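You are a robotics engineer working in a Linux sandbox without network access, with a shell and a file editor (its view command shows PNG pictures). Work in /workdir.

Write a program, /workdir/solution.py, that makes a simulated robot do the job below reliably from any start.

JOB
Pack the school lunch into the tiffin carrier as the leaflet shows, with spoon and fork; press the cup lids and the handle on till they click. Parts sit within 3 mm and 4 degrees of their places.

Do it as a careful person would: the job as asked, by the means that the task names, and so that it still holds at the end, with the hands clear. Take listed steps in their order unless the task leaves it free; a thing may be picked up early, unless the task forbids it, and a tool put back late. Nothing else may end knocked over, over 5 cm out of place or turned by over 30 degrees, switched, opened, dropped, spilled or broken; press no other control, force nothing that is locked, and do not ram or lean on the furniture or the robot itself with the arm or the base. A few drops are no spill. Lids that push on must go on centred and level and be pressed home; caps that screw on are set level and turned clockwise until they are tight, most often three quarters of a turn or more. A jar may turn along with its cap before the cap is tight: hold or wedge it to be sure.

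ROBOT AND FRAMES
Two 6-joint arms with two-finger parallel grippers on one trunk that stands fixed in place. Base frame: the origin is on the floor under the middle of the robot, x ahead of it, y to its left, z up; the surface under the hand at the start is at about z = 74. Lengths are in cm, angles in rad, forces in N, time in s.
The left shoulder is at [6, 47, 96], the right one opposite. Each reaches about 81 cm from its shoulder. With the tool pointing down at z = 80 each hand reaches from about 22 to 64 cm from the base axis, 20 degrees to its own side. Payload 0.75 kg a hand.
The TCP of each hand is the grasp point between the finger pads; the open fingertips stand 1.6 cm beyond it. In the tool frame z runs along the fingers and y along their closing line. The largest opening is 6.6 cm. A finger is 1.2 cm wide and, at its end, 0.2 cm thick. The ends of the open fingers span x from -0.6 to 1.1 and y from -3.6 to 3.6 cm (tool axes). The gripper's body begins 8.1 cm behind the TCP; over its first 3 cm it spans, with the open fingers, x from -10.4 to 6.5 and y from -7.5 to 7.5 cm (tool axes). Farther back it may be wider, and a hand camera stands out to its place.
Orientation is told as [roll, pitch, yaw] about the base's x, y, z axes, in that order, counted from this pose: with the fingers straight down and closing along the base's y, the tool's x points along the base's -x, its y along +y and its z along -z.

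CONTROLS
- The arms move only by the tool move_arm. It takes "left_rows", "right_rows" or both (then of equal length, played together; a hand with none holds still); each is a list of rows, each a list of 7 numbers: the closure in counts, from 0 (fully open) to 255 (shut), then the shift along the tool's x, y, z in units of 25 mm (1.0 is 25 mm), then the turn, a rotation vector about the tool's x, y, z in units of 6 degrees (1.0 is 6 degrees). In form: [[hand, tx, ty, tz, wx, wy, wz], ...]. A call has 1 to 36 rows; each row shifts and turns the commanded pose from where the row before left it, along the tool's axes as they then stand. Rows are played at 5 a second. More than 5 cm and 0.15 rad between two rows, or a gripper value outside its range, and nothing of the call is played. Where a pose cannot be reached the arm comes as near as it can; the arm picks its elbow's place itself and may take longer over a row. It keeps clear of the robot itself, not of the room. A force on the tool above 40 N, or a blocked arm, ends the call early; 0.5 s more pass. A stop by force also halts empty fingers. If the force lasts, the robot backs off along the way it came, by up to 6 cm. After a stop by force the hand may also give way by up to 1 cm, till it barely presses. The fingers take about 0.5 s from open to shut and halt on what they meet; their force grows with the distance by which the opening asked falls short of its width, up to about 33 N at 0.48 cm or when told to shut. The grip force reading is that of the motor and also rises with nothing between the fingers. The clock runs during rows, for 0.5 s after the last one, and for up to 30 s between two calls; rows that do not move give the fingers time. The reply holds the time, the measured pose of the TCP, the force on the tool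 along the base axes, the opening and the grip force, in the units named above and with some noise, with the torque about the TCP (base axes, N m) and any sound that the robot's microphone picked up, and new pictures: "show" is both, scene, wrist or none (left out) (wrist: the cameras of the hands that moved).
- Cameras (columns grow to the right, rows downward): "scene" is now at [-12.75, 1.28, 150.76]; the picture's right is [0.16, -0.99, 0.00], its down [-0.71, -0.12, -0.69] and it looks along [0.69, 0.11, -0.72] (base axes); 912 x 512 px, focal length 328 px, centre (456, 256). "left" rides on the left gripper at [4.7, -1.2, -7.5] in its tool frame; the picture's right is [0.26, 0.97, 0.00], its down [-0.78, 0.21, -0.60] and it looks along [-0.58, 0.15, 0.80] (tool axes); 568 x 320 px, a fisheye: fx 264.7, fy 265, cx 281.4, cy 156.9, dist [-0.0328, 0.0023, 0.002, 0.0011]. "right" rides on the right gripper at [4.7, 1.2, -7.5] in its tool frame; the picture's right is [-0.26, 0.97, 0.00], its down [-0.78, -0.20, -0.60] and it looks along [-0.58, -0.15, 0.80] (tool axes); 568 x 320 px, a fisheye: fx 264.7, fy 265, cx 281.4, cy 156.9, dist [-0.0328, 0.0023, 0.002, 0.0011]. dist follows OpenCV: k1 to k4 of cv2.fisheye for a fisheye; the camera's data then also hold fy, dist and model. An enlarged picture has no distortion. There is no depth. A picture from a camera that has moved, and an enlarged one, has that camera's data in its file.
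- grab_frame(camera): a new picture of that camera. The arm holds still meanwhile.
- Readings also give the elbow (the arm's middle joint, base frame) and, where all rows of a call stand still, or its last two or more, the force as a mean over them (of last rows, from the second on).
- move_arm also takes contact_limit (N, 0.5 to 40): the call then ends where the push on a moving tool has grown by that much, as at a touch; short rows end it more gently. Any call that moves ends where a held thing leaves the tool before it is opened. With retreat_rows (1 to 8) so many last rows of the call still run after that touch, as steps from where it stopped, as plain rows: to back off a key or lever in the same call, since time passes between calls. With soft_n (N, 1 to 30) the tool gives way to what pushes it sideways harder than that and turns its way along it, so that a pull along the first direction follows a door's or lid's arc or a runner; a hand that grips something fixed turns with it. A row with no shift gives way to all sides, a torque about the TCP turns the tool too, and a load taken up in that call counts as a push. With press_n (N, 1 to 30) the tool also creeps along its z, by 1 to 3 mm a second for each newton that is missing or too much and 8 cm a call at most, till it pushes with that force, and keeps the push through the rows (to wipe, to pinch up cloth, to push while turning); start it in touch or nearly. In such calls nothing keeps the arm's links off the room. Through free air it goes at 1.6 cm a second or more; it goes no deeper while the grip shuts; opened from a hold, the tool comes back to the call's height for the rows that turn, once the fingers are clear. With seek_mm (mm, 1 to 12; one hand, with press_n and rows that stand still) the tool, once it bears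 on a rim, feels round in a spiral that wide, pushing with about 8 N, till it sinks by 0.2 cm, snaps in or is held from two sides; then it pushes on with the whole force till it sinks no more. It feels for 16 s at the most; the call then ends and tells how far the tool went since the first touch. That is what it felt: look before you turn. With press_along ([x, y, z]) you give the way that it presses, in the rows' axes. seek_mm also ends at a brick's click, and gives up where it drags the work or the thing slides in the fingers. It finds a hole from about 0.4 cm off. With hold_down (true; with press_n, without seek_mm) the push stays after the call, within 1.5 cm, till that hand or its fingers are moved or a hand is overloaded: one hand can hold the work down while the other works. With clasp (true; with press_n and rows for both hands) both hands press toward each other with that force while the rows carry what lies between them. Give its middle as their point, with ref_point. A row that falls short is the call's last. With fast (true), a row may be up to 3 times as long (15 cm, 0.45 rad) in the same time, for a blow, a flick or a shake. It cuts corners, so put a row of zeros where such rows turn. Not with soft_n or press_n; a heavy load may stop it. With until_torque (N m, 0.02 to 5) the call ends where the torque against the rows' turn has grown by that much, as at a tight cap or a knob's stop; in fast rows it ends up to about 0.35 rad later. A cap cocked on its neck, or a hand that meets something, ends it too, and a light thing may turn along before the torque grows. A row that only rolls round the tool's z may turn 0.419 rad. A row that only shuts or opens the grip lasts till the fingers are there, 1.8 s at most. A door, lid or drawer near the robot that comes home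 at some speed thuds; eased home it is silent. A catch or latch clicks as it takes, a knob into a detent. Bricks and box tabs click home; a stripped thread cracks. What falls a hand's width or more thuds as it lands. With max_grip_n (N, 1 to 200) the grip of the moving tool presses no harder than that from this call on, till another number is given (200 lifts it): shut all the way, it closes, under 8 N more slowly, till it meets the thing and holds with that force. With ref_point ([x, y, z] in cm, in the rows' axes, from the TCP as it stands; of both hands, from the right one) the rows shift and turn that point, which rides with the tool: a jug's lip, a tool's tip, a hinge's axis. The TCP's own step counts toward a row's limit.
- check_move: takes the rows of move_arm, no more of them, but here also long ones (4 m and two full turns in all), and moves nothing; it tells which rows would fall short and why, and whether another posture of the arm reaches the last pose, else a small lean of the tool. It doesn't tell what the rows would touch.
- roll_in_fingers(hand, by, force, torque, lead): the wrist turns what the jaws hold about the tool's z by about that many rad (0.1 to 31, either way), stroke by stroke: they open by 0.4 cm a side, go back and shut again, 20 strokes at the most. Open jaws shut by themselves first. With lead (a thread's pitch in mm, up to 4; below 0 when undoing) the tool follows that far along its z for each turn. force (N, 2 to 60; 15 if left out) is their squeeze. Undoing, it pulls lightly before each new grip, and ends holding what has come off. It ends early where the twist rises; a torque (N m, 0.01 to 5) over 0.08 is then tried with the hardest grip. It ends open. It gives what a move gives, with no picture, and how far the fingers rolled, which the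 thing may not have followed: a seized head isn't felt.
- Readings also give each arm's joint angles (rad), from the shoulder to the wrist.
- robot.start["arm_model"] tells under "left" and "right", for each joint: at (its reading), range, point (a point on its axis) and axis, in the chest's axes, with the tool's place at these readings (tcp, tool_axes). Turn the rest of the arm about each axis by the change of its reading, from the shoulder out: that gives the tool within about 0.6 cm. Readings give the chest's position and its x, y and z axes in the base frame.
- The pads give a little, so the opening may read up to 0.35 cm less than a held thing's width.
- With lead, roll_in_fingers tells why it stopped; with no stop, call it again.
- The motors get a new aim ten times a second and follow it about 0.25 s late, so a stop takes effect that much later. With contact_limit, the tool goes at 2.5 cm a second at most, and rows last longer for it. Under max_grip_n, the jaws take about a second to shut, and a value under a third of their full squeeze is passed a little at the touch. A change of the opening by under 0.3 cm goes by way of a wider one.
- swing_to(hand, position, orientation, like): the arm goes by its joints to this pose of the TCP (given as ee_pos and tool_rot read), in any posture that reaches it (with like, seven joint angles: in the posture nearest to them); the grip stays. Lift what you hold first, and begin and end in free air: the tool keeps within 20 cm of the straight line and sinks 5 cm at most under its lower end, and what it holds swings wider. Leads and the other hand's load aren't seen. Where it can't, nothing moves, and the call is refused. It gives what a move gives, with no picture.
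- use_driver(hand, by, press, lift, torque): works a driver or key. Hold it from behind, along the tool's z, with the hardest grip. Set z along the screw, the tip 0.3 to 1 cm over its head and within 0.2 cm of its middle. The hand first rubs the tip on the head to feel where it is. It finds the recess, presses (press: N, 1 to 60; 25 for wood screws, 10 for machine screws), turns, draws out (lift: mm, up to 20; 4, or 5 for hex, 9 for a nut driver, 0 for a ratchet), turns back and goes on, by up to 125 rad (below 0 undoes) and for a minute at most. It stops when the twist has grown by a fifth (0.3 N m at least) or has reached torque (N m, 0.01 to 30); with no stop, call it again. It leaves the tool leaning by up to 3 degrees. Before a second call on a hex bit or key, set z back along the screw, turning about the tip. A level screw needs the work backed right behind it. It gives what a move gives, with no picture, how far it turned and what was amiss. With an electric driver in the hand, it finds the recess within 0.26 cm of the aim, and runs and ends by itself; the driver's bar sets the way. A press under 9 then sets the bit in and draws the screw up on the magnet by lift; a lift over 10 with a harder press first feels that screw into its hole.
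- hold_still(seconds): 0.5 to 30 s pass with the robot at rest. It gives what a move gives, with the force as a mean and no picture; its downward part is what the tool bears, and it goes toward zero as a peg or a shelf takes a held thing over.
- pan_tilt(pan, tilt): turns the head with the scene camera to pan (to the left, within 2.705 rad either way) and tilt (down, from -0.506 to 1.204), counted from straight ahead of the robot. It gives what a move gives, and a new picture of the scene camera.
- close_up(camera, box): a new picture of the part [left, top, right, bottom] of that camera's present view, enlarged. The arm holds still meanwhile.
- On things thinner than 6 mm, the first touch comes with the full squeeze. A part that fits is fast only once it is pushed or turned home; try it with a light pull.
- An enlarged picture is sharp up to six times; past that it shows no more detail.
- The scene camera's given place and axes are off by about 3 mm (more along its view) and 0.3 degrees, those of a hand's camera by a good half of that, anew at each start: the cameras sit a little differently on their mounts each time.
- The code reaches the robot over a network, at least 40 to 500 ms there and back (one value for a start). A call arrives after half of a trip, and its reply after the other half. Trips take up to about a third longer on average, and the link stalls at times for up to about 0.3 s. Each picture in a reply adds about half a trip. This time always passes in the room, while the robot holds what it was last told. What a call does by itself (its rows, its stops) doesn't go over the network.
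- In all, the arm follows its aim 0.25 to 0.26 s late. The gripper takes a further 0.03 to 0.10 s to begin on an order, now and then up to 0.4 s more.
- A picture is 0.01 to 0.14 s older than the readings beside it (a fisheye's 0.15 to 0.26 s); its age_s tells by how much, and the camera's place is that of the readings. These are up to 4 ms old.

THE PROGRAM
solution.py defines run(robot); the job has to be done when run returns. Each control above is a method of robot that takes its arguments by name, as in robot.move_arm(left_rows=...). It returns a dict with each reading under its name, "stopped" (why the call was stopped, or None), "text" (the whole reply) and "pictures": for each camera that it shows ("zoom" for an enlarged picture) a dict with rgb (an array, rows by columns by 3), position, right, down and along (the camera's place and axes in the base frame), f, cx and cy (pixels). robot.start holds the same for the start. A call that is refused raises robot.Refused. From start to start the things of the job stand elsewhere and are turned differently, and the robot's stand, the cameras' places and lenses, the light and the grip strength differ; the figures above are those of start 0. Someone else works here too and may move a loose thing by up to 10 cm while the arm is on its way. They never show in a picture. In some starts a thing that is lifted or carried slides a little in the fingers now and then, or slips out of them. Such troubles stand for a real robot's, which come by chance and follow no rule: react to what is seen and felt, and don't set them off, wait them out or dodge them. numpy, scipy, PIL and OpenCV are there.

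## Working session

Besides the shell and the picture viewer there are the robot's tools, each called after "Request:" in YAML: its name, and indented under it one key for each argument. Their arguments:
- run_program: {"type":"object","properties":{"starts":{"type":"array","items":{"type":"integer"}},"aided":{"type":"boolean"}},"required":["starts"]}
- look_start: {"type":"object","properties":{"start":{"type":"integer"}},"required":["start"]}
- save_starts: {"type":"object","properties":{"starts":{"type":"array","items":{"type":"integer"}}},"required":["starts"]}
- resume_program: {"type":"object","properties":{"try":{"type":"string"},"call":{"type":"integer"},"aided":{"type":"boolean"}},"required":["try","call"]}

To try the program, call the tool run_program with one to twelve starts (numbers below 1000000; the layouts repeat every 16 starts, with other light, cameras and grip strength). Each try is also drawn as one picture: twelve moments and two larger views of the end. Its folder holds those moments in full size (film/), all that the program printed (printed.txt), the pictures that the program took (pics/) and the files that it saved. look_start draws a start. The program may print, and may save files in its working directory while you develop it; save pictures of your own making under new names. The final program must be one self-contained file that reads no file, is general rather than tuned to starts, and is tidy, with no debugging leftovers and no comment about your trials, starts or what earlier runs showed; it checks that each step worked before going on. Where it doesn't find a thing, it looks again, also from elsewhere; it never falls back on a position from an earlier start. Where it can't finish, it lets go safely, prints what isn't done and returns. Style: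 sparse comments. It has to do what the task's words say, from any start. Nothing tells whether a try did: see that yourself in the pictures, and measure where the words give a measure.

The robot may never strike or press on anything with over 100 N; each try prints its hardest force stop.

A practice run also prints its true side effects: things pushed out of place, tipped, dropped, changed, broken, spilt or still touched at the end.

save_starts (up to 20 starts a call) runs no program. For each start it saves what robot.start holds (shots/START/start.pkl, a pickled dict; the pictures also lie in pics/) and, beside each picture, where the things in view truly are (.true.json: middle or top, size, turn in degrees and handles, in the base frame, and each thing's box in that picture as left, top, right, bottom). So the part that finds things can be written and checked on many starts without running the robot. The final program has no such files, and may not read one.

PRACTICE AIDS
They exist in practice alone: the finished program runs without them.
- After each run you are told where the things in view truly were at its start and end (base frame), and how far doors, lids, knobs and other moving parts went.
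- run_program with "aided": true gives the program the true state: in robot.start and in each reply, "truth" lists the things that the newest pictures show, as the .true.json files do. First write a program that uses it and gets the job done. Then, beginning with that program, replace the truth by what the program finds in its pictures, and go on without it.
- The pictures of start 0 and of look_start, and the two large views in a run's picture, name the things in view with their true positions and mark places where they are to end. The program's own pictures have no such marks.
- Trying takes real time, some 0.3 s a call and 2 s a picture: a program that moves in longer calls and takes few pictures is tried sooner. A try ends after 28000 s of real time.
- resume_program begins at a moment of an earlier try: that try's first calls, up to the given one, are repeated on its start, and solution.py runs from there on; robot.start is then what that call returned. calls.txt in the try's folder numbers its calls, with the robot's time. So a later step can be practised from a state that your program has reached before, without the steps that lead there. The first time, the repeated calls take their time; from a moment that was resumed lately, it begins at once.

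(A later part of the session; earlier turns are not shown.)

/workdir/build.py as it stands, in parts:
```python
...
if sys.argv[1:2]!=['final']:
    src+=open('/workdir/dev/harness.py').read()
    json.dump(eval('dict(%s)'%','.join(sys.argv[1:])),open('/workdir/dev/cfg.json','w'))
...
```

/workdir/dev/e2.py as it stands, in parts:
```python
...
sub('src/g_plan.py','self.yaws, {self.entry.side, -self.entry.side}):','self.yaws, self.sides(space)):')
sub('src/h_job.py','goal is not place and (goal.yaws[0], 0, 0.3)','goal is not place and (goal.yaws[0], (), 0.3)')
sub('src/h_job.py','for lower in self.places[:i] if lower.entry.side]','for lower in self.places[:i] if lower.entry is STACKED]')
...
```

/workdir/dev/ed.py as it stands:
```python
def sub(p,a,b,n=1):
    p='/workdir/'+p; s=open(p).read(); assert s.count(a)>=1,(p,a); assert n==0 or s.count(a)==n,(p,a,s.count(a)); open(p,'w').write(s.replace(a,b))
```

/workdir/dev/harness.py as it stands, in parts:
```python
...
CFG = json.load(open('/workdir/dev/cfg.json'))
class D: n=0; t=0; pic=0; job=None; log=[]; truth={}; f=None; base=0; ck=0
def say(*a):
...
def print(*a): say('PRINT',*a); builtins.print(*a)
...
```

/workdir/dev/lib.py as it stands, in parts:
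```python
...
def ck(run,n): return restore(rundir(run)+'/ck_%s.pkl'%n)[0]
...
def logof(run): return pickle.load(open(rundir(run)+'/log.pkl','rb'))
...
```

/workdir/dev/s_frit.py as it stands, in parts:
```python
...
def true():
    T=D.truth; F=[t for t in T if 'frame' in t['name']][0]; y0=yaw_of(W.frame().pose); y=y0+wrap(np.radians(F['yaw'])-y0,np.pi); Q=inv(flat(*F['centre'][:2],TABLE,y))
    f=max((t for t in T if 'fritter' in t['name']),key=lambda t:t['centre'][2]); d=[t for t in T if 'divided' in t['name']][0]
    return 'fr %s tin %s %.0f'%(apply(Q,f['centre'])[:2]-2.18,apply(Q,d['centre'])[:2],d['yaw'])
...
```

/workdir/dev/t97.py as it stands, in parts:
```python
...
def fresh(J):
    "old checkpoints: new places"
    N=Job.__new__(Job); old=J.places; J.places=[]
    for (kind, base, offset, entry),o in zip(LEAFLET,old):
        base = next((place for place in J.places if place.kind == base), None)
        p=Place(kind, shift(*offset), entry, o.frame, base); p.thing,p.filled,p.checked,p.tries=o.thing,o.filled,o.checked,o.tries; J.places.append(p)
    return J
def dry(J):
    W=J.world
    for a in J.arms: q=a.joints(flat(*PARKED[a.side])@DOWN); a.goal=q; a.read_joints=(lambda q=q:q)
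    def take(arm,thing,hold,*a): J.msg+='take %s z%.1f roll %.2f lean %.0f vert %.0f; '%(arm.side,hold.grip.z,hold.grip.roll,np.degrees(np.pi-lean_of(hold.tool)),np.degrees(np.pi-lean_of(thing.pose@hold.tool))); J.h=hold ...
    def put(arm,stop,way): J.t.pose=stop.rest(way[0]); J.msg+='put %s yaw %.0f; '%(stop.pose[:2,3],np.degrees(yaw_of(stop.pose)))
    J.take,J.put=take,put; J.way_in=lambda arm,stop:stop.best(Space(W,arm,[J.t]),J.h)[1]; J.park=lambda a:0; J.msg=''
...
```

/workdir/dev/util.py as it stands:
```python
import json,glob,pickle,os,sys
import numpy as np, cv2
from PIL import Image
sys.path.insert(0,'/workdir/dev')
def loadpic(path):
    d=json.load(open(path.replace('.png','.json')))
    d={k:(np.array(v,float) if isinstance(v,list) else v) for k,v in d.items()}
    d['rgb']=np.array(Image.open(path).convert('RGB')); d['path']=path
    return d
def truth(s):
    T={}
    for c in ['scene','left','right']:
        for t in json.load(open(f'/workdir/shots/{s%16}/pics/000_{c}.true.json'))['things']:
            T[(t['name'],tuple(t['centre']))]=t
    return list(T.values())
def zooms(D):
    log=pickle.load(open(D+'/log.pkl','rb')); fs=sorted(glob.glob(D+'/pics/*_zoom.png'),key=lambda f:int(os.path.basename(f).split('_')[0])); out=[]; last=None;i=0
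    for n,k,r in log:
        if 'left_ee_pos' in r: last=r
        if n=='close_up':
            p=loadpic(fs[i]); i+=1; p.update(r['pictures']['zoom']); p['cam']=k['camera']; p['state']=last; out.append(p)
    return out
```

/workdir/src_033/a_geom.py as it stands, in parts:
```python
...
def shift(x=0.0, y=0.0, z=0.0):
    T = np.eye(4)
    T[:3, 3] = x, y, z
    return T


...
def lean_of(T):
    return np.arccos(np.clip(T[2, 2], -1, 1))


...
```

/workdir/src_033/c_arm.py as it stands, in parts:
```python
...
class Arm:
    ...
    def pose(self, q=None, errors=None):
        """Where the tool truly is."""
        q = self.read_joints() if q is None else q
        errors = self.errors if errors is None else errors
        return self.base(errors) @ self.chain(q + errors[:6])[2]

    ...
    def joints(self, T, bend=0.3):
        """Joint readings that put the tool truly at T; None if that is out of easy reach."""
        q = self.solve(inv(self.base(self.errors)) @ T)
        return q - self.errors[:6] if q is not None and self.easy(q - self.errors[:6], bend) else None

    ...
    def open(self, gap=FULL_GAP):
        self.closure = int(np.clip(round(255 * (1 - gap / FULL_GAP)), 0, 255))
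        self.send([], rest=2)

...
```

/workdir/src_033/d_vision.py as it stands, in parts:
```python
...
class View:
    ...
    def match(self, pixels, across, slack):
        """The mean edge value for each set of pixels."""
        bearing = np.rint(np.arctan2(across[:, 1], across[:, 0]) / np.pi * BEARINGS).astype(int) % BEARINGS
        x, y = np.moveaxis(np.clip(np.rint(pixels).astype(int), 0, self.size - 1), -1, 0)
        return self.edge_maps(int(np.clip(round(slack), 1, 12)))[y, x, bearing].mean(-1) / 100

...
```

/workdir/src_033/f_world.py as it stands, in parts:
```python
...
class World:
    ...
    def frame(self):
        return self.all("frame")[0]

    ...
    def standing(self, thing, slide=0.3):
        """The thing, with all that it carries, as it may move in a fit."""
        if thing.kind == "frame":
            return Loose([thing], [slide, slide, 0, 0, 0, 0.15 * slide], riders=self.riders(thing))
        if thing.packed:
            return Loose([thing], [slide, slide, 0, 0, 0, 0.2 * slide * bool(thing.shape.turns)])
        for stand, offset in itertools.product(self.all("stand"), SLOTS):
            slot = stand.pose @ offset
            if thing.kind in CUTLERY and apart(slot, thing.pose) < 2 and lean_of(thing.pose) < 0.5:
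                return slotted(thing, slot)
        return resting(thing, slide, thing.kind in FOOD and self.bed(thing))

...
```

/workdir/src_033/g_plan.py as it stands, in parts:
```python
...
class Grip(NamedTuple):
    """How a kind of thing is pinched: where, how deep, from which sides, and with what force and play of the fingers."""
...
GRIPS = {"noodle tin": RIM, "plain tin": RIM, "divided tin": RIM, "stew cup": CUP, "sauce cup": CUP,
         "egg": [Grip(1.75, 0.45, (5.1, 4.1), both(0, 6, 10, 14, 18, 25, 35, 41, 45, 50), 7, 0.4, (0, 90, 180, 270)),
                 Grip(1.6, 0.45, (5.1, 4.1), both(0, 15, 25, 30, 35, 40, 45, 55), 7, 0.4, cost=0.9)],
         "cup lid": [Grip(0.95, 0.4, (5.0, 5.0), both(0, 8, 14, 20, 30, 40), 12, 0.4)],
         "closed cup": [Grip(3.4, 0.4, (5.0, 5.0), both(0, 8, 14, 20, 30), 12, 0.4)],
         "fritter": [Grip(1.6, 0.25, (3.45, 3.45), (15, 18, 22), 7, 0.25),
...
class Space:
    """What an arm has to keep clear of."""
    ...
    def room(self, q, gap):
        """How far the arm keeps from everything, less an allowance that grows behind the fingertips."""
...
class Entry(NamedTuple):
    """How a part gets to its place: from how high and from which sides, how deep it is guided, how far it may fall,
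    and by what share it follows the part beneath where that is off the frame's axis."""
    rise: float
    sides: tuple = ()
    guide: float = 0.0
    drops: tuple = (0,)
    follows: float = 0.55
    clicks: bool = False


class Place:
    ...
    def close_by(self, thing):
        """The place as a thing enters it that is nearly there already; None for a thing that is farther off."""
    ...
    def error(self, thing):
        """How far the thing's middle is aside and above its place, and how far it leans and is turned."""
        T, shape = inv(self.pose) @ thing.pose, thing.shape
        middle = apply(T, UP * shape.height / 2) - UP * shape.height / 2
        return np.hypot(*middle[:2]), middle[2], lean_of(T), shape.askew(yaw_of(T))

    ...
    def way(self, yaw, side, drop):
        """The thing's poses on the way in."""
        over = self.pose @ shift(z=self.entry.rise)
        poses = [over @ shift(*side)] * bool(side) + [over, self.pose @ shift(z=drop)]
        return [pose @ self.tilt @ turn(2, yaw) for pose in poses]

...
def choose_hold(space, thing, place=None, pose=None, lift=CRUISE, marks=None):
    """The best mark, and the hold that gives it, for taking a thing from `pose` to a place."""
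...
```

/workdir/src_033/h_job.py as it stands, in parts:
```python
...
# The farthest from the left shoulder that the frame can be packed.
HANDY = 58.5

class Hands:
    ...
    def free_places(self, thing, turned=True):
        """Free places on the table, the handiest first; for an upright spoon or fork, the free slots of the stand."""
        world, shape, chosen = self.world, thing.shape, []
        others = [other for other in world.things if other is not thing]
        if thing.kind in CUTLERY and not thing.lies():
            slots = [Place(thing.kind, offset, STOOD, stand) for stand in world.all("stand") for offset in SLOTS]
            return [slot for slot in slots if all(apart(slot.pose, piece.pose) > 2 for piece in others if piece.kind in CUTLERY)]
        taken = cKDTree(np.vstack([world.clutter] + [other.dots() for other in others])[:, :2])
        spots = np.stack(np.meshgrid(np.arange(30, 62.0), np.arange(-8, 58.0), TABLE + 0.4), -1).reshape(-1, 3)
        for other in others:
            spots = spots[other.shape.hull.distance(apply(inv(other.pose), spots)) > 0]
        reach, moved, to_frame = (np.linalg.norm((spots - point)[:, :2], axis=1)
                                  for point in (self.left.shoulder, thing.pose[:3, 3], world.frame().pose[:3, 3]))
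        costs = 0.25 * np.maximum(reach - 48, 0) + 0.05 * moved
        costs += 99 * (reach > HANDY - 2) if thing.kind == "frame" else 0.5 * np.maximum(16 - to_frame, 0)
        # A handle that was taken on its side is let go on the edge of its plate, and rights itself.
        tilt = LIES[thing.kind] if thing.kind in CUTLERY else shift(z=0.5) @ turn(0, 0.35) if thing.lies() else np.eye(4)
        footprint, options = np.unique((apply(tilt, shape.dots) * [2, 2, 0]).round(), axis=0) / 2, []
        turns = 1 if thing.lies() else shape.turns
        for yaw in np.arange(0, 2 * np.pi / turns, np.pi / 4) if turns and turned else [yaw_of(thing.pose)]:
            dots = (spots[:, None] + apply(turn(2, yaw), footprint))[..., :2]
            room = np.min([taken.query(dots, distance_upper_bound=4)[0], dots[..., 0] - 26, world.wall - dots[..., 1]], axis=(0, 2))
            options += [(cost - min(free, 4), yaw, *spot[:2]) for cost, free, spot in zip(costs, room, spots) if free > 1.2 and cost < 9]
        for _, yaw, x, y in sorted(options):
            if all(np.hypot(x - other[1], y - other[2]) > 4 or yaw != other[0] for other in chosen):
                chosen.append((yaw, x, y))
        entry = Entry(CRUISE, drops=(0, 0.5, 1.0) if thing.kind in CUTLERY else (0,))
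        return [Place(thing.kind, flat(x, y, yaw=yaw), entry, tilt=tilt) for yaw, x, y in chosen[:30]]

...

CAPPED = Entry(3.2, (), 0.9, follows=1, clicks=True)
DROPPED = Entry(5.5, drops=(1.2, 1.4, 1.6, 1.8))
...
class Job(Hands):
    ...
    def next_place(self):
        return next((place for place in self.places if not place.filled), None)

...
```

```bash
cd /workdir; awk '$1>=225 && $1<=320' runs/033_start104/log.txt | grep -E "TAKE|shut|REPLY|grip off|PUT|error|PLACED|PRINT|fit.*cup lid" | cut -c1-200; python3 - <<'E'
import json,glob,numpy as np
for n in range(16):
    f=glob.glob('/workdir/shots/%d/pics/*scene*.true.json'%n)
    d=json.load(open(f[0])); d=d if isinstance(d,list) else d.get('things',d)
    fr=[t for t in d if 'frame' in t['name']][0]; c=fr.get('centre') or fr.get('middle')
    print(n,c[:2],round(float(np.hypot(c[0]-6,c[1]-47)),1),end=' | ')
E
```

```text
 228  479.9   error stew cup [-0.06 -0.04  0.06] aside 0.08 h 0.06 lean 0.0 yaw 0.0
 228  479.9   error sauce cup [0.11 0.13 0.07] aside 0.16 h 0.07 lean 0.0 yaw 0.0
 228  479.9 PLACED stew cup True try 1
 228  479.9 TAKE left cup lid [35.87  8.31 74.  ] lean 8 w 5.0/6.6
 235  499.1   fit f0235 cam [-0.02 0.01 -0.02 | 0.0 -0.0 -0.0] cup lid 0.84/138 [-0.01 0.00 -0.01 | -0.0 0.0 0.0]
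 240  507.8   shut 5.05 10.8
 243  510.1   fit f0243 cam [0.03 0.04 -0.04 | -0.0 0.0 0.0] cup lid 0.84/106 [-0.02 0.04 0.03 | 0.1 -0.8 -0.0]
 243  510.1   grip off [0.03 0.01 0.19 | 0.1 -0.7 -0.2] gap 5.05
 243  510.1 PUT cup lid [53.22 22.59 82.4 ] way 0.87 () 0
 246  516.0   fit f0246 cam [-0.04 0.03 0.08 | 0.0 0.1 -0.0] cup lid 0.85/117 [-0.04 -0.02 0.00 | 0.4 -0.0 -0.1] frame 0.85/228 [-0.02 -0.00 0.00 | 0.0 -0.0 0.0] plain tin 0.82/204 [-0.02 0.02 -0.00 |
 251  521.3   fit f0251 cam [0.01 -0.03 -0.02 | 0.1 0.1 0.0] cup lid 0.60/107 [0.15 -0.02 -0.17 | -0.3 -3.0 0.0] frame 0.85/220 [-0.01 -0.01 0.00 | 0.0 0.0 -0.1] plain tin 0.80/218 [0.03 -0.02 -0.00 |
 251  521.3   fit f0251 cam [0.02 -0.01 -0.01 | 0.0 0.1 -0.0] cup lid 0.92/110 [0.18 -0.00 0.06 | -0.6 -8.4 -0.0] frame 0.85/219 [0.00 0.00 0.00 | 0.0 0.0 0.0] plain tin 0.82/215 [0.01 0.01 -0.00 | -0
 251  521.3 PRINT Trying again: the cup lid has slid in the fingers.
 252  525.1 PUT cup lid [54. 43. 74.] way 6.11 () 0
 257  530.8   fit f0257 cam [-0.04 0.02 -0.00 | 0.0 -0.0 -0.0] cup lid 0.89/132 [0.02 -0.01 0.07 | 0.8 0.6 0.0]
 262  543.0 TAKE left cup lid [54. 43. 74.] lean 8 w 5.0/6.6
 269  554.4   fit f0269 cam [-0.01 0.04 0.06 | 0.0 0.0 0.0] cup lid 0.92/150 [0.02 0.02 -0.01 | -0.0 -0.0 0.0]
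 273  562.1   shut 5.04 10.4
 276  564.5   fit f0276 cam [0.01 0.07 -0.04 | -0.0 0.0 0.0] cup lid 0.88/118 [-0.15 0.04 -0.07 | 0.3 -1.0 -0.0]
 276  564.5   grip off [0.00 0.01 0.04 | 0.1 -0.9 0.1] gap 5.04
 276  564.5 PUT cup lid [53.3  22.58 82.4 ] way 0.87 () 0
 279  570.8   fit f0279 cam [-0.02 0.03 0.06 | 0.0 0.1 -0.0] cup lid 0.83/109 [-0.04 0.01 0.02 | 0.3 -0.2 -0.0] frame 0.87/228 [0.04 0.00 0.00 | 0.0 -0.0 -0.1] plain tin 0.78/200 [0.01 0.01 -0.00 | 0.
 283  575.8   fit f0283 cam [-0.03 -0.02 -0.01 | 0.0 0.1 0.0] cup lid 0.63/104 [0.14 -0.06 -0.17 | -0.2 -3.5 -0.0] frame 0.88/217 [-0.00 -0.00 0.00 | 0.0 -0.0 -0.1] plain tin 0.81/216 [0.02 -0.01 -0.0
 283  575.8   fit f0283 cam [-0.03 0.00 0.01 | 0.0 0.1 -0.0] cup lid 0.90/108 [0.12 -0.00 0.05 | -0.7 -7.0 0.0] frame 0.88/217 [0.00 0.00 -0.00 | 0.0 -0.0 0.0] plain tin 0.85/216 [0.02 0.02 0.00 | -0.
 283  575.8 PRINT Trying again: the cup lid has slid in the fingers.
 284  579.7 PUT cup lid [54. 43. 74.] way 6.11 () 0
 289  585.7   fit f0289 cam [-0.02 -0.01 -0.02 | 0.0 -0.0 -0.0] cup lid 0.89/131 [-0.02 0.01 0.04 | 0.7 1.5 0.0]
 293  597.2 TAKE left cup lid [54. 43. 74.] lean 8 w 5.0/6.6
 300  610.0   fit f0300 cam [0.02 0.05 -0.00 | 0.0 0.0 0.0] cup lid 0.90/149 [0.01 0.01 -0.01 | -0.0 -0.0 0.0]
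 303  616.5   shut 5.0 10.6
 306  618.8   fit f0306 cam [0.02 0.06 -0.02 | 0.0 0.0 0.0] cup lid 0.84/121 [0.03 0.03 0.03 | 0.3 -0.7 -0.0]
 306  618.8   grip off [0.19 0.01 -0.02 | 0.4 -0.1 -0.1] gap 5.0
 306  618.8 PUT cup lid [53.28 22.56 82.4 ] way 0.87 () 0
 309  625.0   fit f0309 cam [-0.01 0.01 0.07 | 0.0 0.0 0.0] cup lid 0.82/114 [-0.03 0.01 0.02 | 0.4 -0.0 -0.0] frame 0.81/223 [0.04 0.00 0.00 | 0.0 -0.0 -0.1] plain tin 0.83/201 [-0.00 0.02 -0.00 | -0
 315  631.7   fit f0315 cam [-0.02 0.01 0.00 | 0.0 0.1 -0.0] cup lid 0.82/105 [-0.02 0.01 0.02 | 0.1 -0.6 -0.0] frame 0.84/219 [0.01 0.01 -0.00 | 0.0 -0.0 -0.0] plain tin 0.85/216 [0.02 0.01 0.00 | -0
 317  636.6   shut 4.98 21.0
 319  638.9 REPLY move_arm None heard: snap
0 [52.9, 22.5] 52.9 | 1 [52.9, 22.5] 52.9 | 2 [52.9, 22.5] 52.9 | 3 [52.9, 22.5] 52.9 | 4 [52.9, 22.5] 52.9 | 5 [57.6, 27.2] 55.3 | 6 [53.6, 23.1] 53.3 | 7 [54.1, 22.6] 53.9 | 8 [50.7, 22.1] 51.2 | 9 [55.7, 23.4] 55.0 | 10 [53.5, 23.1] 53.2 | 11 [57.5, 23.2] 56.7 | 12 [52.9, 22.5] 52.9 | 13 [52.2, 22.0] 52.5 | 14 [52.9, 22.5] 52.9 | 15 [52.9, 22.5] 52.9 | 
```

```bash
cd /workdir; awk '($1>=246 && $1<=252) || ($1>=279 && $1<=283) || ($1>=309 && $1<=324)' runs/033_start104/log.txt | cut -c1-330; echo; awk '$1>=83 && $1<=112' runs/033_start102/log.txt | cut -c1-250
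```

```text
 246  516.0   fit f0246 cam [-0.04 0.03 0.08 | 0.0 0.1 -0.0] cup lid 0.85/117 [-0.04 -0.02 0.00 | 0.4 -0.0 -0.1] frame 0.85/228 [-0.02 -0.00 0.00 | 0.0 -0.0 0.0] plain tin 0.82/204 [-0.02 0.02 -0.00 | -0.0 -0.0 0.0] sauce cup 0.68/66 [0.11 -0.02 -0.00 | 0.0 0.0 -0.0]
 247  518.2   settle True 1 [-0.03 -0.01 -0.04 | 0.5 -0.2 0.0]
 248  520.2   move z12.0 [-0.01 -0.01 -0.37 | 0.1 0.1 0.2] F [0.6, 0.3, 5.7]
 249  521.3   settle True 1 [0.01 0.04 -0.04 | 0.1 -0.1 0.3]
 251  521.3   fit f0251 cam [0.01 -0.03 -0.02 | 0.1 0.1 0.0] cup lid 0.60/107 [0.15 -0.02 -0.17 | -0.3 -3.0 0.0] frame 0.85/220 [-0.01 -0.01 0.00 | 0.0 0.0 -0.1] plain tin 0.80/218 [0.03 -0.02 -0.00 | 0.0 -0.0 0.0] sauce cup 0.00/0 [0.00 0.00 0.00 | 0.0 0.0 0.0]
 251  521.3   fit f0251 cam [0.02 -0.01 -0.01 | 0.0 0.1 -0.0] cup lid 0.92/110 [0.18 -0.00 0.06 | -0.6 -8.4 -0.0] frame 0.85/219 [0.00 0.00 0.00 | 0.0 0.0 0.0] plain tin 0.82/215 [0.01 0.01 -0.00 | -0.0 -0.0 0.0] sauce cup 0.00/0 [0.00 0.00 0.00 | 0.0 0.0 0.0]
 251  521.3 PRINT Trying again: the cup lid has slid in the fingers.
 252  525.1   move z13.9 [0.13 -0.08 0.44 | -0.2 -0.4 -0.0] F [-0.5, 0.2, -4.9]
 252  525.1 TRUTH frame [50.7, 22.1, 83.8] yaw 6.0 tilt 0.0 mine [50.33 22.1 ] 6.0 | plain tin [0.21 0.08] z[ 5.4 11. ] yaw 59 tilt 0 | stew cup [-2.62 -0.03] z[6.2 9.3] yaw -51 tilt 0 | sauce cup [2.93 0.09] z[6.2 9.3] yaw 72 tilt 0 | egg [ 0.04 -2.52] z[3.2 5.1] yaw -179 tilt 0 | egg [-0.04  2.52] z[3.2 5.1] yaw -179 tilt 0 | 
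 252  525.1 CHECKPOINT 252 done 6 cpu 135 07:57 MB 476
 252  525.1 PUT cup lid [54. 43. 74.] way 6.11 () 0
 279  570.8   fit f0279 cam [-0.02 0.03 0.06 | 0.0 0.1 -0.0] cup lid 0.83/109 [-0.04 0.01 0.02 | 0.3 -0.2 -0.0] frame 0.87/228 [0.04 0.00 0.00 | 0.0 -0.0 -0.1] plain tin 0.78/200 [0.01 0.01 -0.00 | 0.0 -0.0 0.0] sauce cup 0.73/63 [0.02 -0.02 -0.00 | 0.0 -0.0 0.0]
 280  573.3   settle True 1 [0.00 0.02 -0.00 | 0.7 0.2 0.2]
 281  575.8   move z11.8 [-0.03 0.06 0.03 | -0.1 0.1 0.2] F [1.7, -0.2, 3.4]
 281  575.8   settle True 0 [-0.03 0.06 0.03 | -0.1 0.1 0.2]
 283  575.8   fit f0283 cam [-0.03 -0.02 -0.01 | 0.0 0.1 0.0] cup lid 0.63/104 [0.14 -0.06 -0.17 | -0.2 -3.5 -0.0] frame 0.88/217 [-0.00 -0.00 0.00 | 0.0 -0.0 -0.1] plain tin 0.81/216 [0.02 -0.01 -0.00 | -0.0 -0.0 0.0] sauce cup 0.00/0 [0.00 0.00 0.00 | 0.0 0.0 0.0]
 283  575.8   fit f0283 cam [-0.03 0.00 0.01 | 0.0 0.1 -0.0] cup lid 0.90/108 [0.12 -0.00 0.05 | -0.7 -7.0 0.0] frame 0.88/217 [0.00 0.00 -0.00 | 0.0 -0.0 0.0] plain tin 0.85/216 [0.02 0.02 0.00 | -0.0 0.0 0.0] sauce cup 0.00/0 [0.00 0.00 0.00 | 0.0 0.0 0.0]
 283  575.8 PRINT Trying again: the cup lid has slid in the fingers.
 309  625.0   fit f0309 cam [-0.01 0.01 0.07 | 0.0 0.0 0.0] cup lid 0.82/114 [-0.03 0.01 0.02 | 0.4 -0.0 -0.0] frame 0.81/223 [0.04 0.00 0.00 | 0.0 -0.0 -0.1] plain tin 0.83/201 [-0.00 0.02 -0.00 | -0.0 -0.0 0.0] sauce cup 0.68/66 [-0.22 0.03 -0.00 | 0.0 -0.0 -0.0]
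 310  627.5   settle True 1 [-0.11 -0.04 -0.03 | 0.0 -0.1 -0.3]
 311  629.4   move z11.8 [-0.32 0.23 -0.12 | 0.1 0.4 -0.1] F [2.0, -0.3, 2.9]
 313  631.7   settle True 2 [0.06 0.01 -0.07 | -0.6 -0.6 0.1]
 315  631.7   fit f0315 cam [-0.02 0.01 0.00 | 0.0 0.1 -0.0] cup lid 0.82/105 [-0.02 0.01 0.02 | 0.1 -0.6 -0.0] frame 0.84/219 [0.01 0.01 -0.00 | 0.0 -0.0 -0.0] plain tin 0.85/216 [0.02 0.01 0.00 | -0.0 0.0 0.0] sauce cup 0.00/0 [0.00 0.00 0.00 | 0.0 0.0 0.0]
 315  631.7   settle True 0 [0.01 0.00 -0.05 | -0.5 -0.0 0.1]
 316  635.1   move z10.3 [-0.27 0.08 -0.70 | 0.2 0.8 -0.2] F [0.8, 0.1, 6.9]
 316  635.1   lower True (0, 0)
 317  636.6   shut 4.98 21.0
 318  637.8   push 8 [53.61 22.51 84.79] F [-6.3, 1.5, 8.3] gap 4.98
 319  638.9 REPLY move_arm None heard: snap
 319  638.9   push 14 [53.48 22.55 84.51] F [-5.5, 1.0, 9.7] gap 4.98
 322  643.6   move z13.5 [-0.10 0.06 -0.17 | 0.1 0.4 0.1] F [2.7, -1.2, -4.6]
 324  643.6   fit f0324 cam [0.00 -0.01 0.03 | 0.1 0.0 0.1] frame 0.83/273 [0.02 0.00 0.00 | 0.0 -0.0 0.0] plain tin 0.80/234 [-0.02 -0.01 -0.00 | 0.0 -0.0 0.0] closed cup 0.81/129 [-0.02 -0.08 0.07 | 0.0 -0.0 0.0] stew cup 0.79/61 [0.02 0.11 -0.01 | 0.0 -0.0 -0.0]
 324  643.6   error closed cup [-0.08  0.06  0.07] aside 0.10 h 0.07 lean 0.0 yaw 0.0
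 324  643.6   error stew cup [-0.06 -0.15 -0.01] aside 0.16 h -0.01 lean 0.0 yaw 0.0
 324  643.6 PLACED cup lid True try 5
 324  643.6 TRUTH frame [50.7, 22.1, 83.8] yaw 6.0 tilt 0.0 mine [50.37 22.11] 6.0 | plain tin [0.21 0.08] z[ 5.4 11. ] yaw 59 tilt 0 | stew cup [-2.62 -0.03] z[6.2 9.3] yaw -51 tilt 0 | sauce cup [2.83 0.11] z[6.2 9.3] yaw 70 tilt 0 | egg [ 0.04 -2.52] z[3.2 5.1] yaw -179 tilt 0 | egg [0.06 2.51] z[3.2 5.1] yaw -179 tilt 0 | no
 324  643.6 CHECKPOINT 324 done 7 cpu 160 08:01 MB 476
 324  643.6 TAKE left cup lid [36.73  0.64 74.  ] lean 20 w 5.0/6.6

  83  185.5   fit f0083 cam [0.12 -0.13 -0.09 | 0.0 0.1 -0.1] frame 0.80/342 [-0.00 0.01 -0.00 | -0.0 0.0 -0.0] noodle tin 0.79/252 [0.01 -0.01 0.00 | -0.0 0.0 0.0] egg 0.92/168 [0.06 -0.01 -0.01 | -0.5 -0.0 1.3]
  83  185.5   error egg [ 0.06 -0.02 -0.01] aside 0.06 h -0.01 lean 0.5 yaw 1.3
  83  185.5 PLACED egg True try 1
  83  185.5 TRUTH frame [53.6, 23.1, 83.8] yaw -88.0 tilt 0.0 mine [54.   23.28] -87.6 | egg [0.09 2.5 ] z[3.2 5.1] yaw 2 tilt 0 | noodle tin [ 0.1 -0. ] z[0.4 6. ] yaw -101 tilt 0
  83  185.5 CHECKPOINT 83 done 2 cpu 60 07:48 MB 489
  83  185.5 TAKE left egg [37.47 38.26 74.38] lean 10 w 5.1/6.6
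  88  198.7   fit f0088 cam [0.01 -0.09 -0.01 | 0.2 -0.1 0.0] frame 0.74/363 [-0.38 0.40 0.00 | -0.0 0.0 -1.5]
  89  201.3   move z6.3 [0.11 0.05 0.12 | -0.0 -0.4 -0.1] F [1.3, -1.1, 2.5]
  91  201.3   fit f0091 cam [-0.02 0.01 -0.01 | -0.0 -0.0 0.0] egg 0.96/108 [-0.02 -0.06 -0.00 | -1.0 -0.3 -0.4]
  91  201.3   settle True 0 [0.07 0.11 0.12 | -1.1 -0.7 -0.5]
  92  203.6   move z3.2 [0.01 0.02 -0.03 | -0.0 -0.0 0.4] F [1.5, -1.2, 3.0]
  92  203.6   settle True 0 [0.01 0.02 -0.03 | -0.0 -0.0 0.4]
  93  206.2   shut 5.02 7.6
  94  208.4   move z9.7 [-0.30 -0.04 -0.32 | 0.3 0.7 -0.3] F [-1.1, 0.0, -5.3]
  96  208.4   fit f0096 cam [-0.02 0.00 -0.01 | -0.0 -0.0 0.0] egg 0.95/75 [0.01 0.02 0.02 | -0.0 0.0 -0.1]
  96  208.4   grip off [-0.05 0.03 -0.09 | -0.2 -0.2 -0.4] gap 5.02
  96  208.4 PUT egg [51.9 23.6 77.2] way 0.00 () 0
  99  215.1   fit f0099 cam [-0.01 -0.11 0.03 | -0.0 0.0 0.0] egg 0.80/106 [0.17 -0.08 -0.03 | -0.2 -0.5 0.1] frame 0.90/262 [-0.02 0.05 0.00 | 0.0 0.0 -0.8] noodle tin 0.74/160 [0.15 -0.07 -0.00 | 0.0 0.0 0.0]
 100  216.9   move z9.1 [0.10 -0.11 0.37 | -0.4 -0.4 -0.0] F [9.9, -4.7, -2.9]
 101  217.9   settle True 1 [-0.02 0.04 -0.02 | 0.0 0.2 0.3]
 102  219.9   move z6.5 [0.04 0.00 0.08 | 0.1 0.2 0.0] F [0.8, -0.1, 2.3]
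 102  219.9   settle True 0 [0.03 0.01 0.08 | 0.1 0.2 0.0]
 104  219.9   fit f0104 cam [0.00 -0.03 0.04 | -0.1 -0.1 0.0] egg 0.88/104 [-0.00 -0.01 0.03 | -0.3 -0.4 0.1] frame 0.88/203 [-0.00 0.00 0.00 | 0.0 0.0 -0.0] noodle tin 0.72/132 [0.03 0.02 -0.00 | -0.0 -0.0 -0.0]
 105  221.7   move z5.9 [-0.09 -0.05 -0.01 | 0.3 0.2 0.0] F [1.6, -0.5, 3.0]
 108  224.6   settle False 3 [-0.06 0.06 0.02 | 0.4 -0.0 0.2]
 108  224.6   lower True (0, 0)
 110  227.8   move z9.0 [-0.03 -0.12 0.09 | 0.1 -0.1 0.3] F [9.5, -5.5, -2.7]
 112  227.8   fit f0112 cam [0.05 0.01 -0.05 | -0.0 -0.1 0.1] frame 0.87/251 [-0.00 0.01 -0.00 | 0.0 0.0 -0.1] noodle tin 0.72/158 [-0.02 -0.02 -0.00 | 0.0 0.0 -0.0] egg 0.87/149 [0.08 0.04 0.00 | -0.9 0.1 -1.5] egg 1.00/46 [-0.07 0.05 0.04 | -0.4 -0
 112  227.8   error egg [0.07 0.03 0.  ] aside 0.09 h 0.00 lean 0.9 yaw -1.4
 112  227.8   error egg [0.06 0.   0.04] aside 0.05 h 0.04 lean 0.7 yaw 0.3
 112  227.8 PLACED egg True try 1
 112  227.8 TRUTH frame [54.0, 23.5, 83.8] yaw -90.0 tilt 0.0 mine [54.45 23.71] -90.1 | egg [0.  2.6] z[3.2 5.1] yaw 1 tilt 0 | egg [ 0.  -2.4] z[3.2 5.1] yaw 179 tilt 0 | noodle tin [0.  0.1] z[0.4 6. ] yaw -102 tilt 0
 112  227.8 CHECKPOINT 112 done 3 cpu 65 07:49 MB 489
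 112  227.8 TAKE left plain tin [53.44 53.95 74.  ] lean 0 w 0.3/2.1
```

```bash
cd /workdir; python3 mont.py pics/a.png 1 0.9 runs/033_start104/f0246.jpg runs/033_start104/f0251.jpg; sed -n '/^def tin_shape/,/^def make_shapes/p' src/b_shapes.py
```

```text
def tin_shape(turns, floor):
    tin = Shape(5.85, 5.6, turns, 1.3 * floor, floor)
    tin.wall(5.85, 0.6, 5.6)
    tin.drum(5.6, 0, floor)
    tin.circle(5.85, 5.6)
    tin.circle(5.7, 5.6)
    tin.circle(5.85, 0.6)
    return tin


def cup_shape():
    cup = Shape(2.2, 3.1, 0)
    cup.wall(2.2, 0, 3.1)
    cup.drum(2.1, 0, 2.6)
    cup.circle(2.2, 3.1)
    cup.circle(2.08, 3.1)
    return cup


def cap_shape(z):
    cap = Shape(2.5, z + 1.3, 0)
    cap.drum(2.5, z, z + 1.3, TEAL)
    cap.circle(2.5, z, TEAL)
    cap.circle(2.48, z + 1.25, TEAL)
    return cap


def cutlery_shape():
    piece = Shape(1.4, 13.0, 2)
    piece.block(-0.125, 0.125, -0.55, 0.55, 0, 8.8, marked=(2,), step=0.3)
    return piece


def make_shapes():
```

View /workdir/pics/a.png

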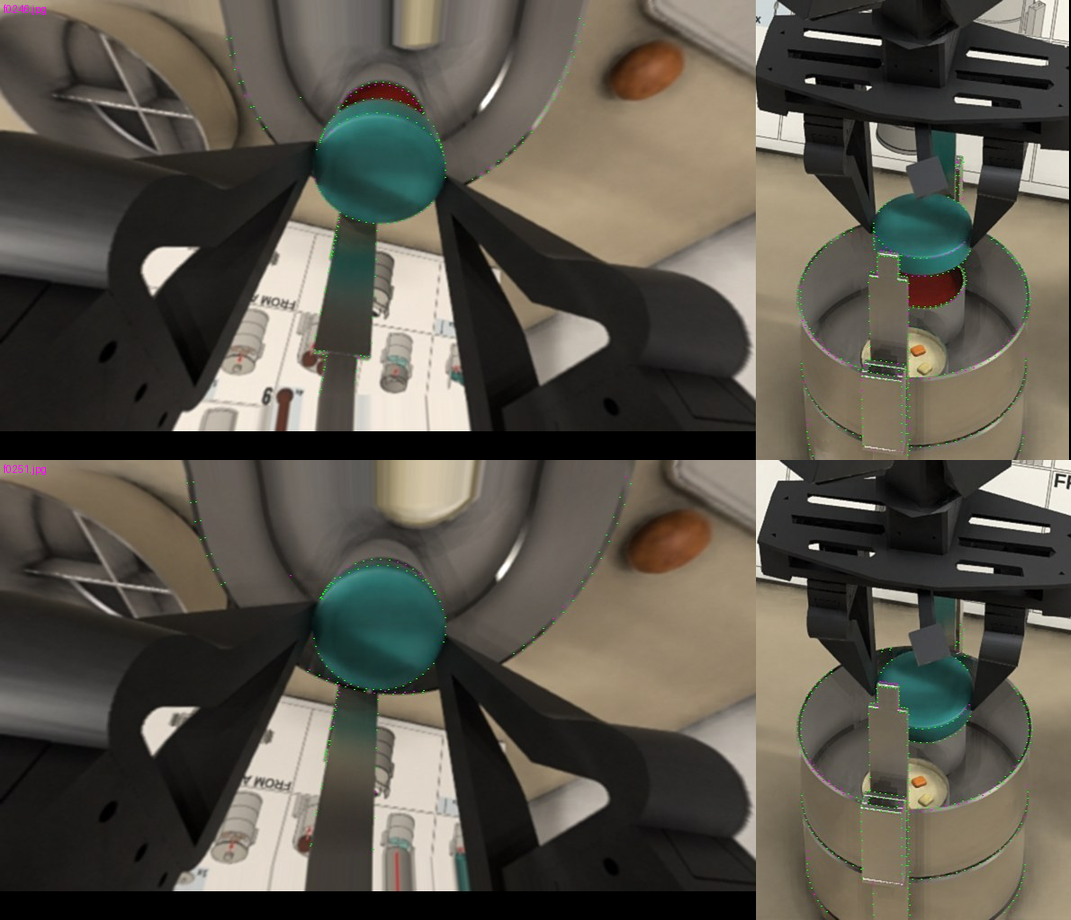

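```bash
cd /workdir/dev; cat > t117.py <<'E'
# steps in which the frame truly moved
import re,sys,numpy as np
for run in sys.argv[1:]:
    last=None; what=[]
    for l in open('/workdir/runs/%s/log.txt'%run):
        s=l[12:]
        if s.startswith(('TAKE','PUT')): what.append(' '.join(s.split()[:3]).split('[')[0])
        if s.startswith('FIND frame'): what.append('FOUND')
        m=re.match(r'TRUTH frame \[(\S+), (\S+), \S+\] yaw (\S+)',s)
        if m:
            p=np.array([float(x) for x in m.groups()])
            if last is not None and (np.hypot(*(p-last)[:2])>0.25 or abs(p-last)[2]>1.5): print(run,n,l[:4],(p-last).round(1),what)
            last=p; what=[]; n=l[:4]
E
python3 t117.py $(ls ../runs | grep -E "^(028|029|030|033)_"); ls ../runs | grep -E "^(028|029|030|033)_" | wc -l; sed -n 80,90p ../runs/033_start102/calls.txt
python3 - <<'E'
from lib import *
for e in logof('033_start102'):
    if 80<=e[0]<=87 and e[1]=='move_arm':
        r=np.array(e[2].get('left_rows')); print(e[0],e[3]['left_ee_pos'],e[3]['left_tool_rot'],e[3]['left_finger_gap'],len(r)); 
        if len(r)>8: print(r[:14].round(2))
E
```

```text
028_start61  226  247 [ 0.3 -0.1 -1. ] ['PUT cup lid']
029_start68  251  277 [ 0.  -0.2 -2. ] ['PUT cup lid']
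030_start85  224  268 [ 0.4 -0.2 -1. ] ['PUT cup lid']
033_start102   83  112 [ 0.4  0.4 -2. ] ['TAKE left egg', 'PUT egg ']
27
80 183.5 s move_arm
81 185.5 s move_arm
82 185.6 s grab_frame
83 185.7 s close_up
84 195.6 s move_arm
85 197.5 s move_arm
86 198.7 s move_arm
87 198.8 s grab_frame
88 199.0 s close_up
89 201.3 s move_arm
90 201.4 s grab_frame
80 [56.91, 23.41, 79.98] [0.07, 0.159, 0.04] 5.64 2
81 [57.14, 23.49, 81.94] [0.079, 0.169, 0.046] 5.64 7
84 [41.36, 31.31, 94.69] [0.232, 0.085, -1.749] 5.64 36
[[39.   -0.03  0.08 -0.01 -0.01 -0.07  0.25]
 [39.   -0.13  0.14 -0.04 -0.03 -0.14  0.29]
 [39.   -0.14  0.17 -0.04 -0.04 -0.16  0.34]
 [39.   -0.15  0.19 -0.04 -0.06 -0.17  0.37]
 [39.   -0.14  0.2  -0.04 -0.07 -0.17  0.38]
 [39.   -0.11  0.18 -0.04 -0.07 -0.15  0.34]
 [39.    0.1   0.2  -0.27 -0.21 -0.13  0.37]
 [39.    0.24  0.27 -0.4  -0.33 -0.18  0.6 ]
 [39.    0.2   0.18 -0.25 -0.22 -0.11  0.4 ]
 [39.    0.07 -0.02 -0.34 -0.03 -0.14  0.34]
 [39.    0.04 -0.11 -0.5   0.05 -0.21  0.43]
 [39.    0.07 -0.14 -0.74  0.03 -0.32  0.65]
 [39.    0.09 -0.19 -0.99  0.   -0.43  0.88]
 [39.    0.1  -0.21 -1.02 -0.03 -0.45  0.92]]
85 [37.93, 37.58, 82.18] [-0.049, 0.223, -1.565] 5.64 7
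86 [37.92, 37.66, 82.14] [-0.047, 0.225, -1.56] 6.6 2
```

```bash
cd /workdir/dev; export OMP_NUM_THREADS=1 OPENBLAS_NUM_THREADS=1; grep -l "TAKE left frame" ../runs/*/log.txt; cat > t118.py <<'E'
from t97 import *
J=fresh(ck('033_start110',472)); W=J.world; a=J.left; p=J.next_place(); t=p.thing; g=p.close_by(t); dry(J)
print(p.offset[:2,3],p.error(t),W.frame().pose[:2,3])
for leans in ((15,22,30),(8,),(0,),(-8,)):
    GRIPS['fritter']=[Grip(1.45 + high, 0, (3.28, 3.28), leans, 7, 0.2, ahead=0.58, cost=1 + 2.5 * high) for high in (0.1, 0.2, 0.3, 0.45)]
    for give in (.1,.2,.3):
        m,h=choose_hold(Space(W,a,[t],give=give),t,g,None,.35)
        print(leans,give,round(m,2),h and (h.grip.z,round(np.degrees(np.pi-lean_of(h.tool))),round(Space(W,a,[t]).room(a.joints(t.pose@h.tool,.1),h.wide),2),round(a.joints(t.pose@h.tool,.1)[2]-a.crook,2)),flush=True)
E
python3 t118.py
```

```text
Traceback (most recent call last):
  File "/workdir/dev/t118.py", line 2, in <module>
    J=fresh(ck('033_start110',472)); W=J.world; a=J.left; p=J.next_place(); t=p.thing; g=p.close_by(t); dry(J)
                                                                                         ~~~~~~~~~~^^^
  File "/workdir/src/g_plan.py", line 251, in close_by
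    aside, height, lean, askew = self.error(thing)
                                 ~~~~~~~~~~^^^^^^^
  File "/workdir/src/g_plan.py", line 262, in error
    T, shape = inv(self.pose) @ thing.pose, thing.shape
                                ^^^^^^^^^^
AttributeError: 'NoneType' object has no attribute 'pose'
```

```bash
cd /workdir/dev; export OMP_NUM_THREADS=1 OPENBLAS_NUM_THREADS=1; sed -i 's/p=J.next_place(); t=p.thing/p=J.places[12]; t=p.thing/' t118.py; python3 t118.py; grep -h "FIND frame" ../runs/0{2,3}*/log.txt | cut -c1-100
```

```text
[-2.18 -2.18] (np.float64(0.4265490280763405), np.float64(0.042993112208371764), np.float64(5.947280996592247e-06), 0.0) [59.06 23.83]
(15, 22, 30) 0.1 -inf None
(15, 22, 30) 0.2 -inf None
(15, 22, 30) 0.3 -inf None
(8,) 0.1 -inf None
(8,) 0.2 -inf None
(8,) 0.3 -inf None
(0,) 0.1 -inf None
(0,) 0.2 -inf None
(0,) 0.3 -inf None
(-8,) 0.1 -inf None
(-8,) 0.2 -inf None
(-8,) 0.3 -3.85 (1.55, 8, np.float64(-0.24), np.float64(0.49))
 528 1002.1 FIND frame True [54.8  22.78 73.98] -> [66.4  12.78 73.98]
 533 1029.4 FIND frame True [66.4  12.78 73.98] -> [74.   24.78 73.98]
 538 1043.9 FIND frame True [74.   24.78 73.98] -> [75.2  22.78 73.98]
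 542 1055.6 FIND frame True [75.2  22.78 73.98] -> [64.   19.58 73.98]
 558 1084.0 FIND frame True [62.94 18.82 73.98] -> [54.94 22.42 73.98]
 563 1099.1 FIND frame True [55.69 22.39 73.98] -> [54.89 22.79 73.98]
 590 1134.9 FIND frame True [55.67 22.57 73.98] -> [55.27 22.57 73.98]
  31  123.8 FIND frame True [53.26 23.6  74.01] -> [55.24 20.21 74.07]
  31  129.6 FIND frame True [50.61 22.29 74.  ] -> [58.24 22.4  74.  ]
  31  120.4 FIND frame True [53.49 23.07 74.  ] -> [58.9  23.9  73.98]
```

```bash
cd /workdir/dev; export OMP_NUM_THREADS=1 OPENBLAS_NUM_THREADS=1; sed -n '/def free_places/,/def set_down/p' ../src/h_job.py | sed -n 13,26p; cat > /tmp/e1.py <<'E'
from ed import sub
sub('src/g_plan.py','''    """How a part gets to its place: from how high and from which sides, how deep it is guided, how far it may fall,
    and by what share it follows the part beneath where that is off the frame's axis."""''','''    """How a part gets to its place: from how high and from which sides, how deep it is guided, how far it may fall,
    by what share it follows the part beneath where that is off the frame's axis, and by what share it starts nearer that axis."""''')
sub('src/g_plan.py','''    follows: float = 0.55
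    clicks: bool = False
''','''    follows: float = 0.55
    clicks: bool = False
    inward: float = 0.0
''')
sub('src/g_plan.py','''        over = self.pose @ shift(z=self.entry.rise)
''','''        over = self.pose @ shift(*-self.entry.inward * self.offset[:2, 3], self.entry.rise)
''')
sub('src/h_job.py','CAPPED = Entry(3.2, (), 0.9, follows=1, clicks=True)','CAPPED = Entry(3.2, (), 0.9, follows=1, clicks=True, inward=0.13)')
sub('src/h_job.py','''        costs = 0.25 * np.maximum(reach - 48, 0) + 0.05 * moved
        costs += 99 * (reach > HANDY - 2) if thing.kind == "frame" else 0.5 * np.maximum(16 - to_frame, 0)
''','''        if thing.kind == "frame":
            costs = 0.25 * np.maximum(reach - 52, 0) + 0.2 * moved + 99 * (reach > HANDY - 2)
        else:
            costs = 0.25 * np.maximum(reach - 48, 0) + 0.05 * moved + 0.5 * np.maximum(16 - to_frame, 0)
''')
sub('src/h_job.py','HANDY = 58.5','HANDY = 57.2')
sub('dev/harness.py',"class D: n=0;","HANDY=CFG.get('handy',HANDY)\nclass D: n=0;")
E
PYTHONPATH=. python3 /tmp/e1.py; cd ..; python3 build.py cpu=1000 stop=1 handy=54.5
```

```text
                                  for point in (self.left.shoulder, thing.pose[:3, 3], world.frame().pose[:3, 3]))
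        costs = 0.25 * np.maximum(reach - 48, 0) + 0.05 * moved
        costs += 99 * (reach > HANDY - 2) if thing.kind == "frame" else 0.5 * np.maximum(16 - to_frame, 0)
        # A handle that was taken on its side is let go on the edge of its plate, and rights itself.
        tilt = LIES[thing.kind] if thing.kind in CUTLERY else shift(z=0.5) @ turn(0, 0.35) if thing.lies() else np.eye(4)
        footprint, options = np.unique((apply(tilt, shape.dots) * [2, 2, 0]).round(), axis=0) / 2, []
        turns = 1 if thing.lies() else shape.turns
        for yaw in np.arange(0, 2 * np.pi / turns, np.pi / 4) if turns and turned else [yaw_of(thing.pose)]:
            dots = (spots[:, None] + apply(turn(2, yaw), footprint))[..., :2]
            room = np.min([taken.query(dots, distance_upper_bound=4)[0], dots[..., 0] - 26, world.wall - dots[..., 1]], axis=(0, 2))
            options += [(cost - min(free, 4), yaw, *spot[:2]) for cost, free, spot in zip(costs, room, spots) if free > 1.2 and cost < 9]
        for _, yaw, x, y in sorted(options):
            if all(np.hypot(x - other[1], y - other[2]) > 4 or yaw != other[0] for other in chosen):
                chosen.append((yaw, x, y))
```

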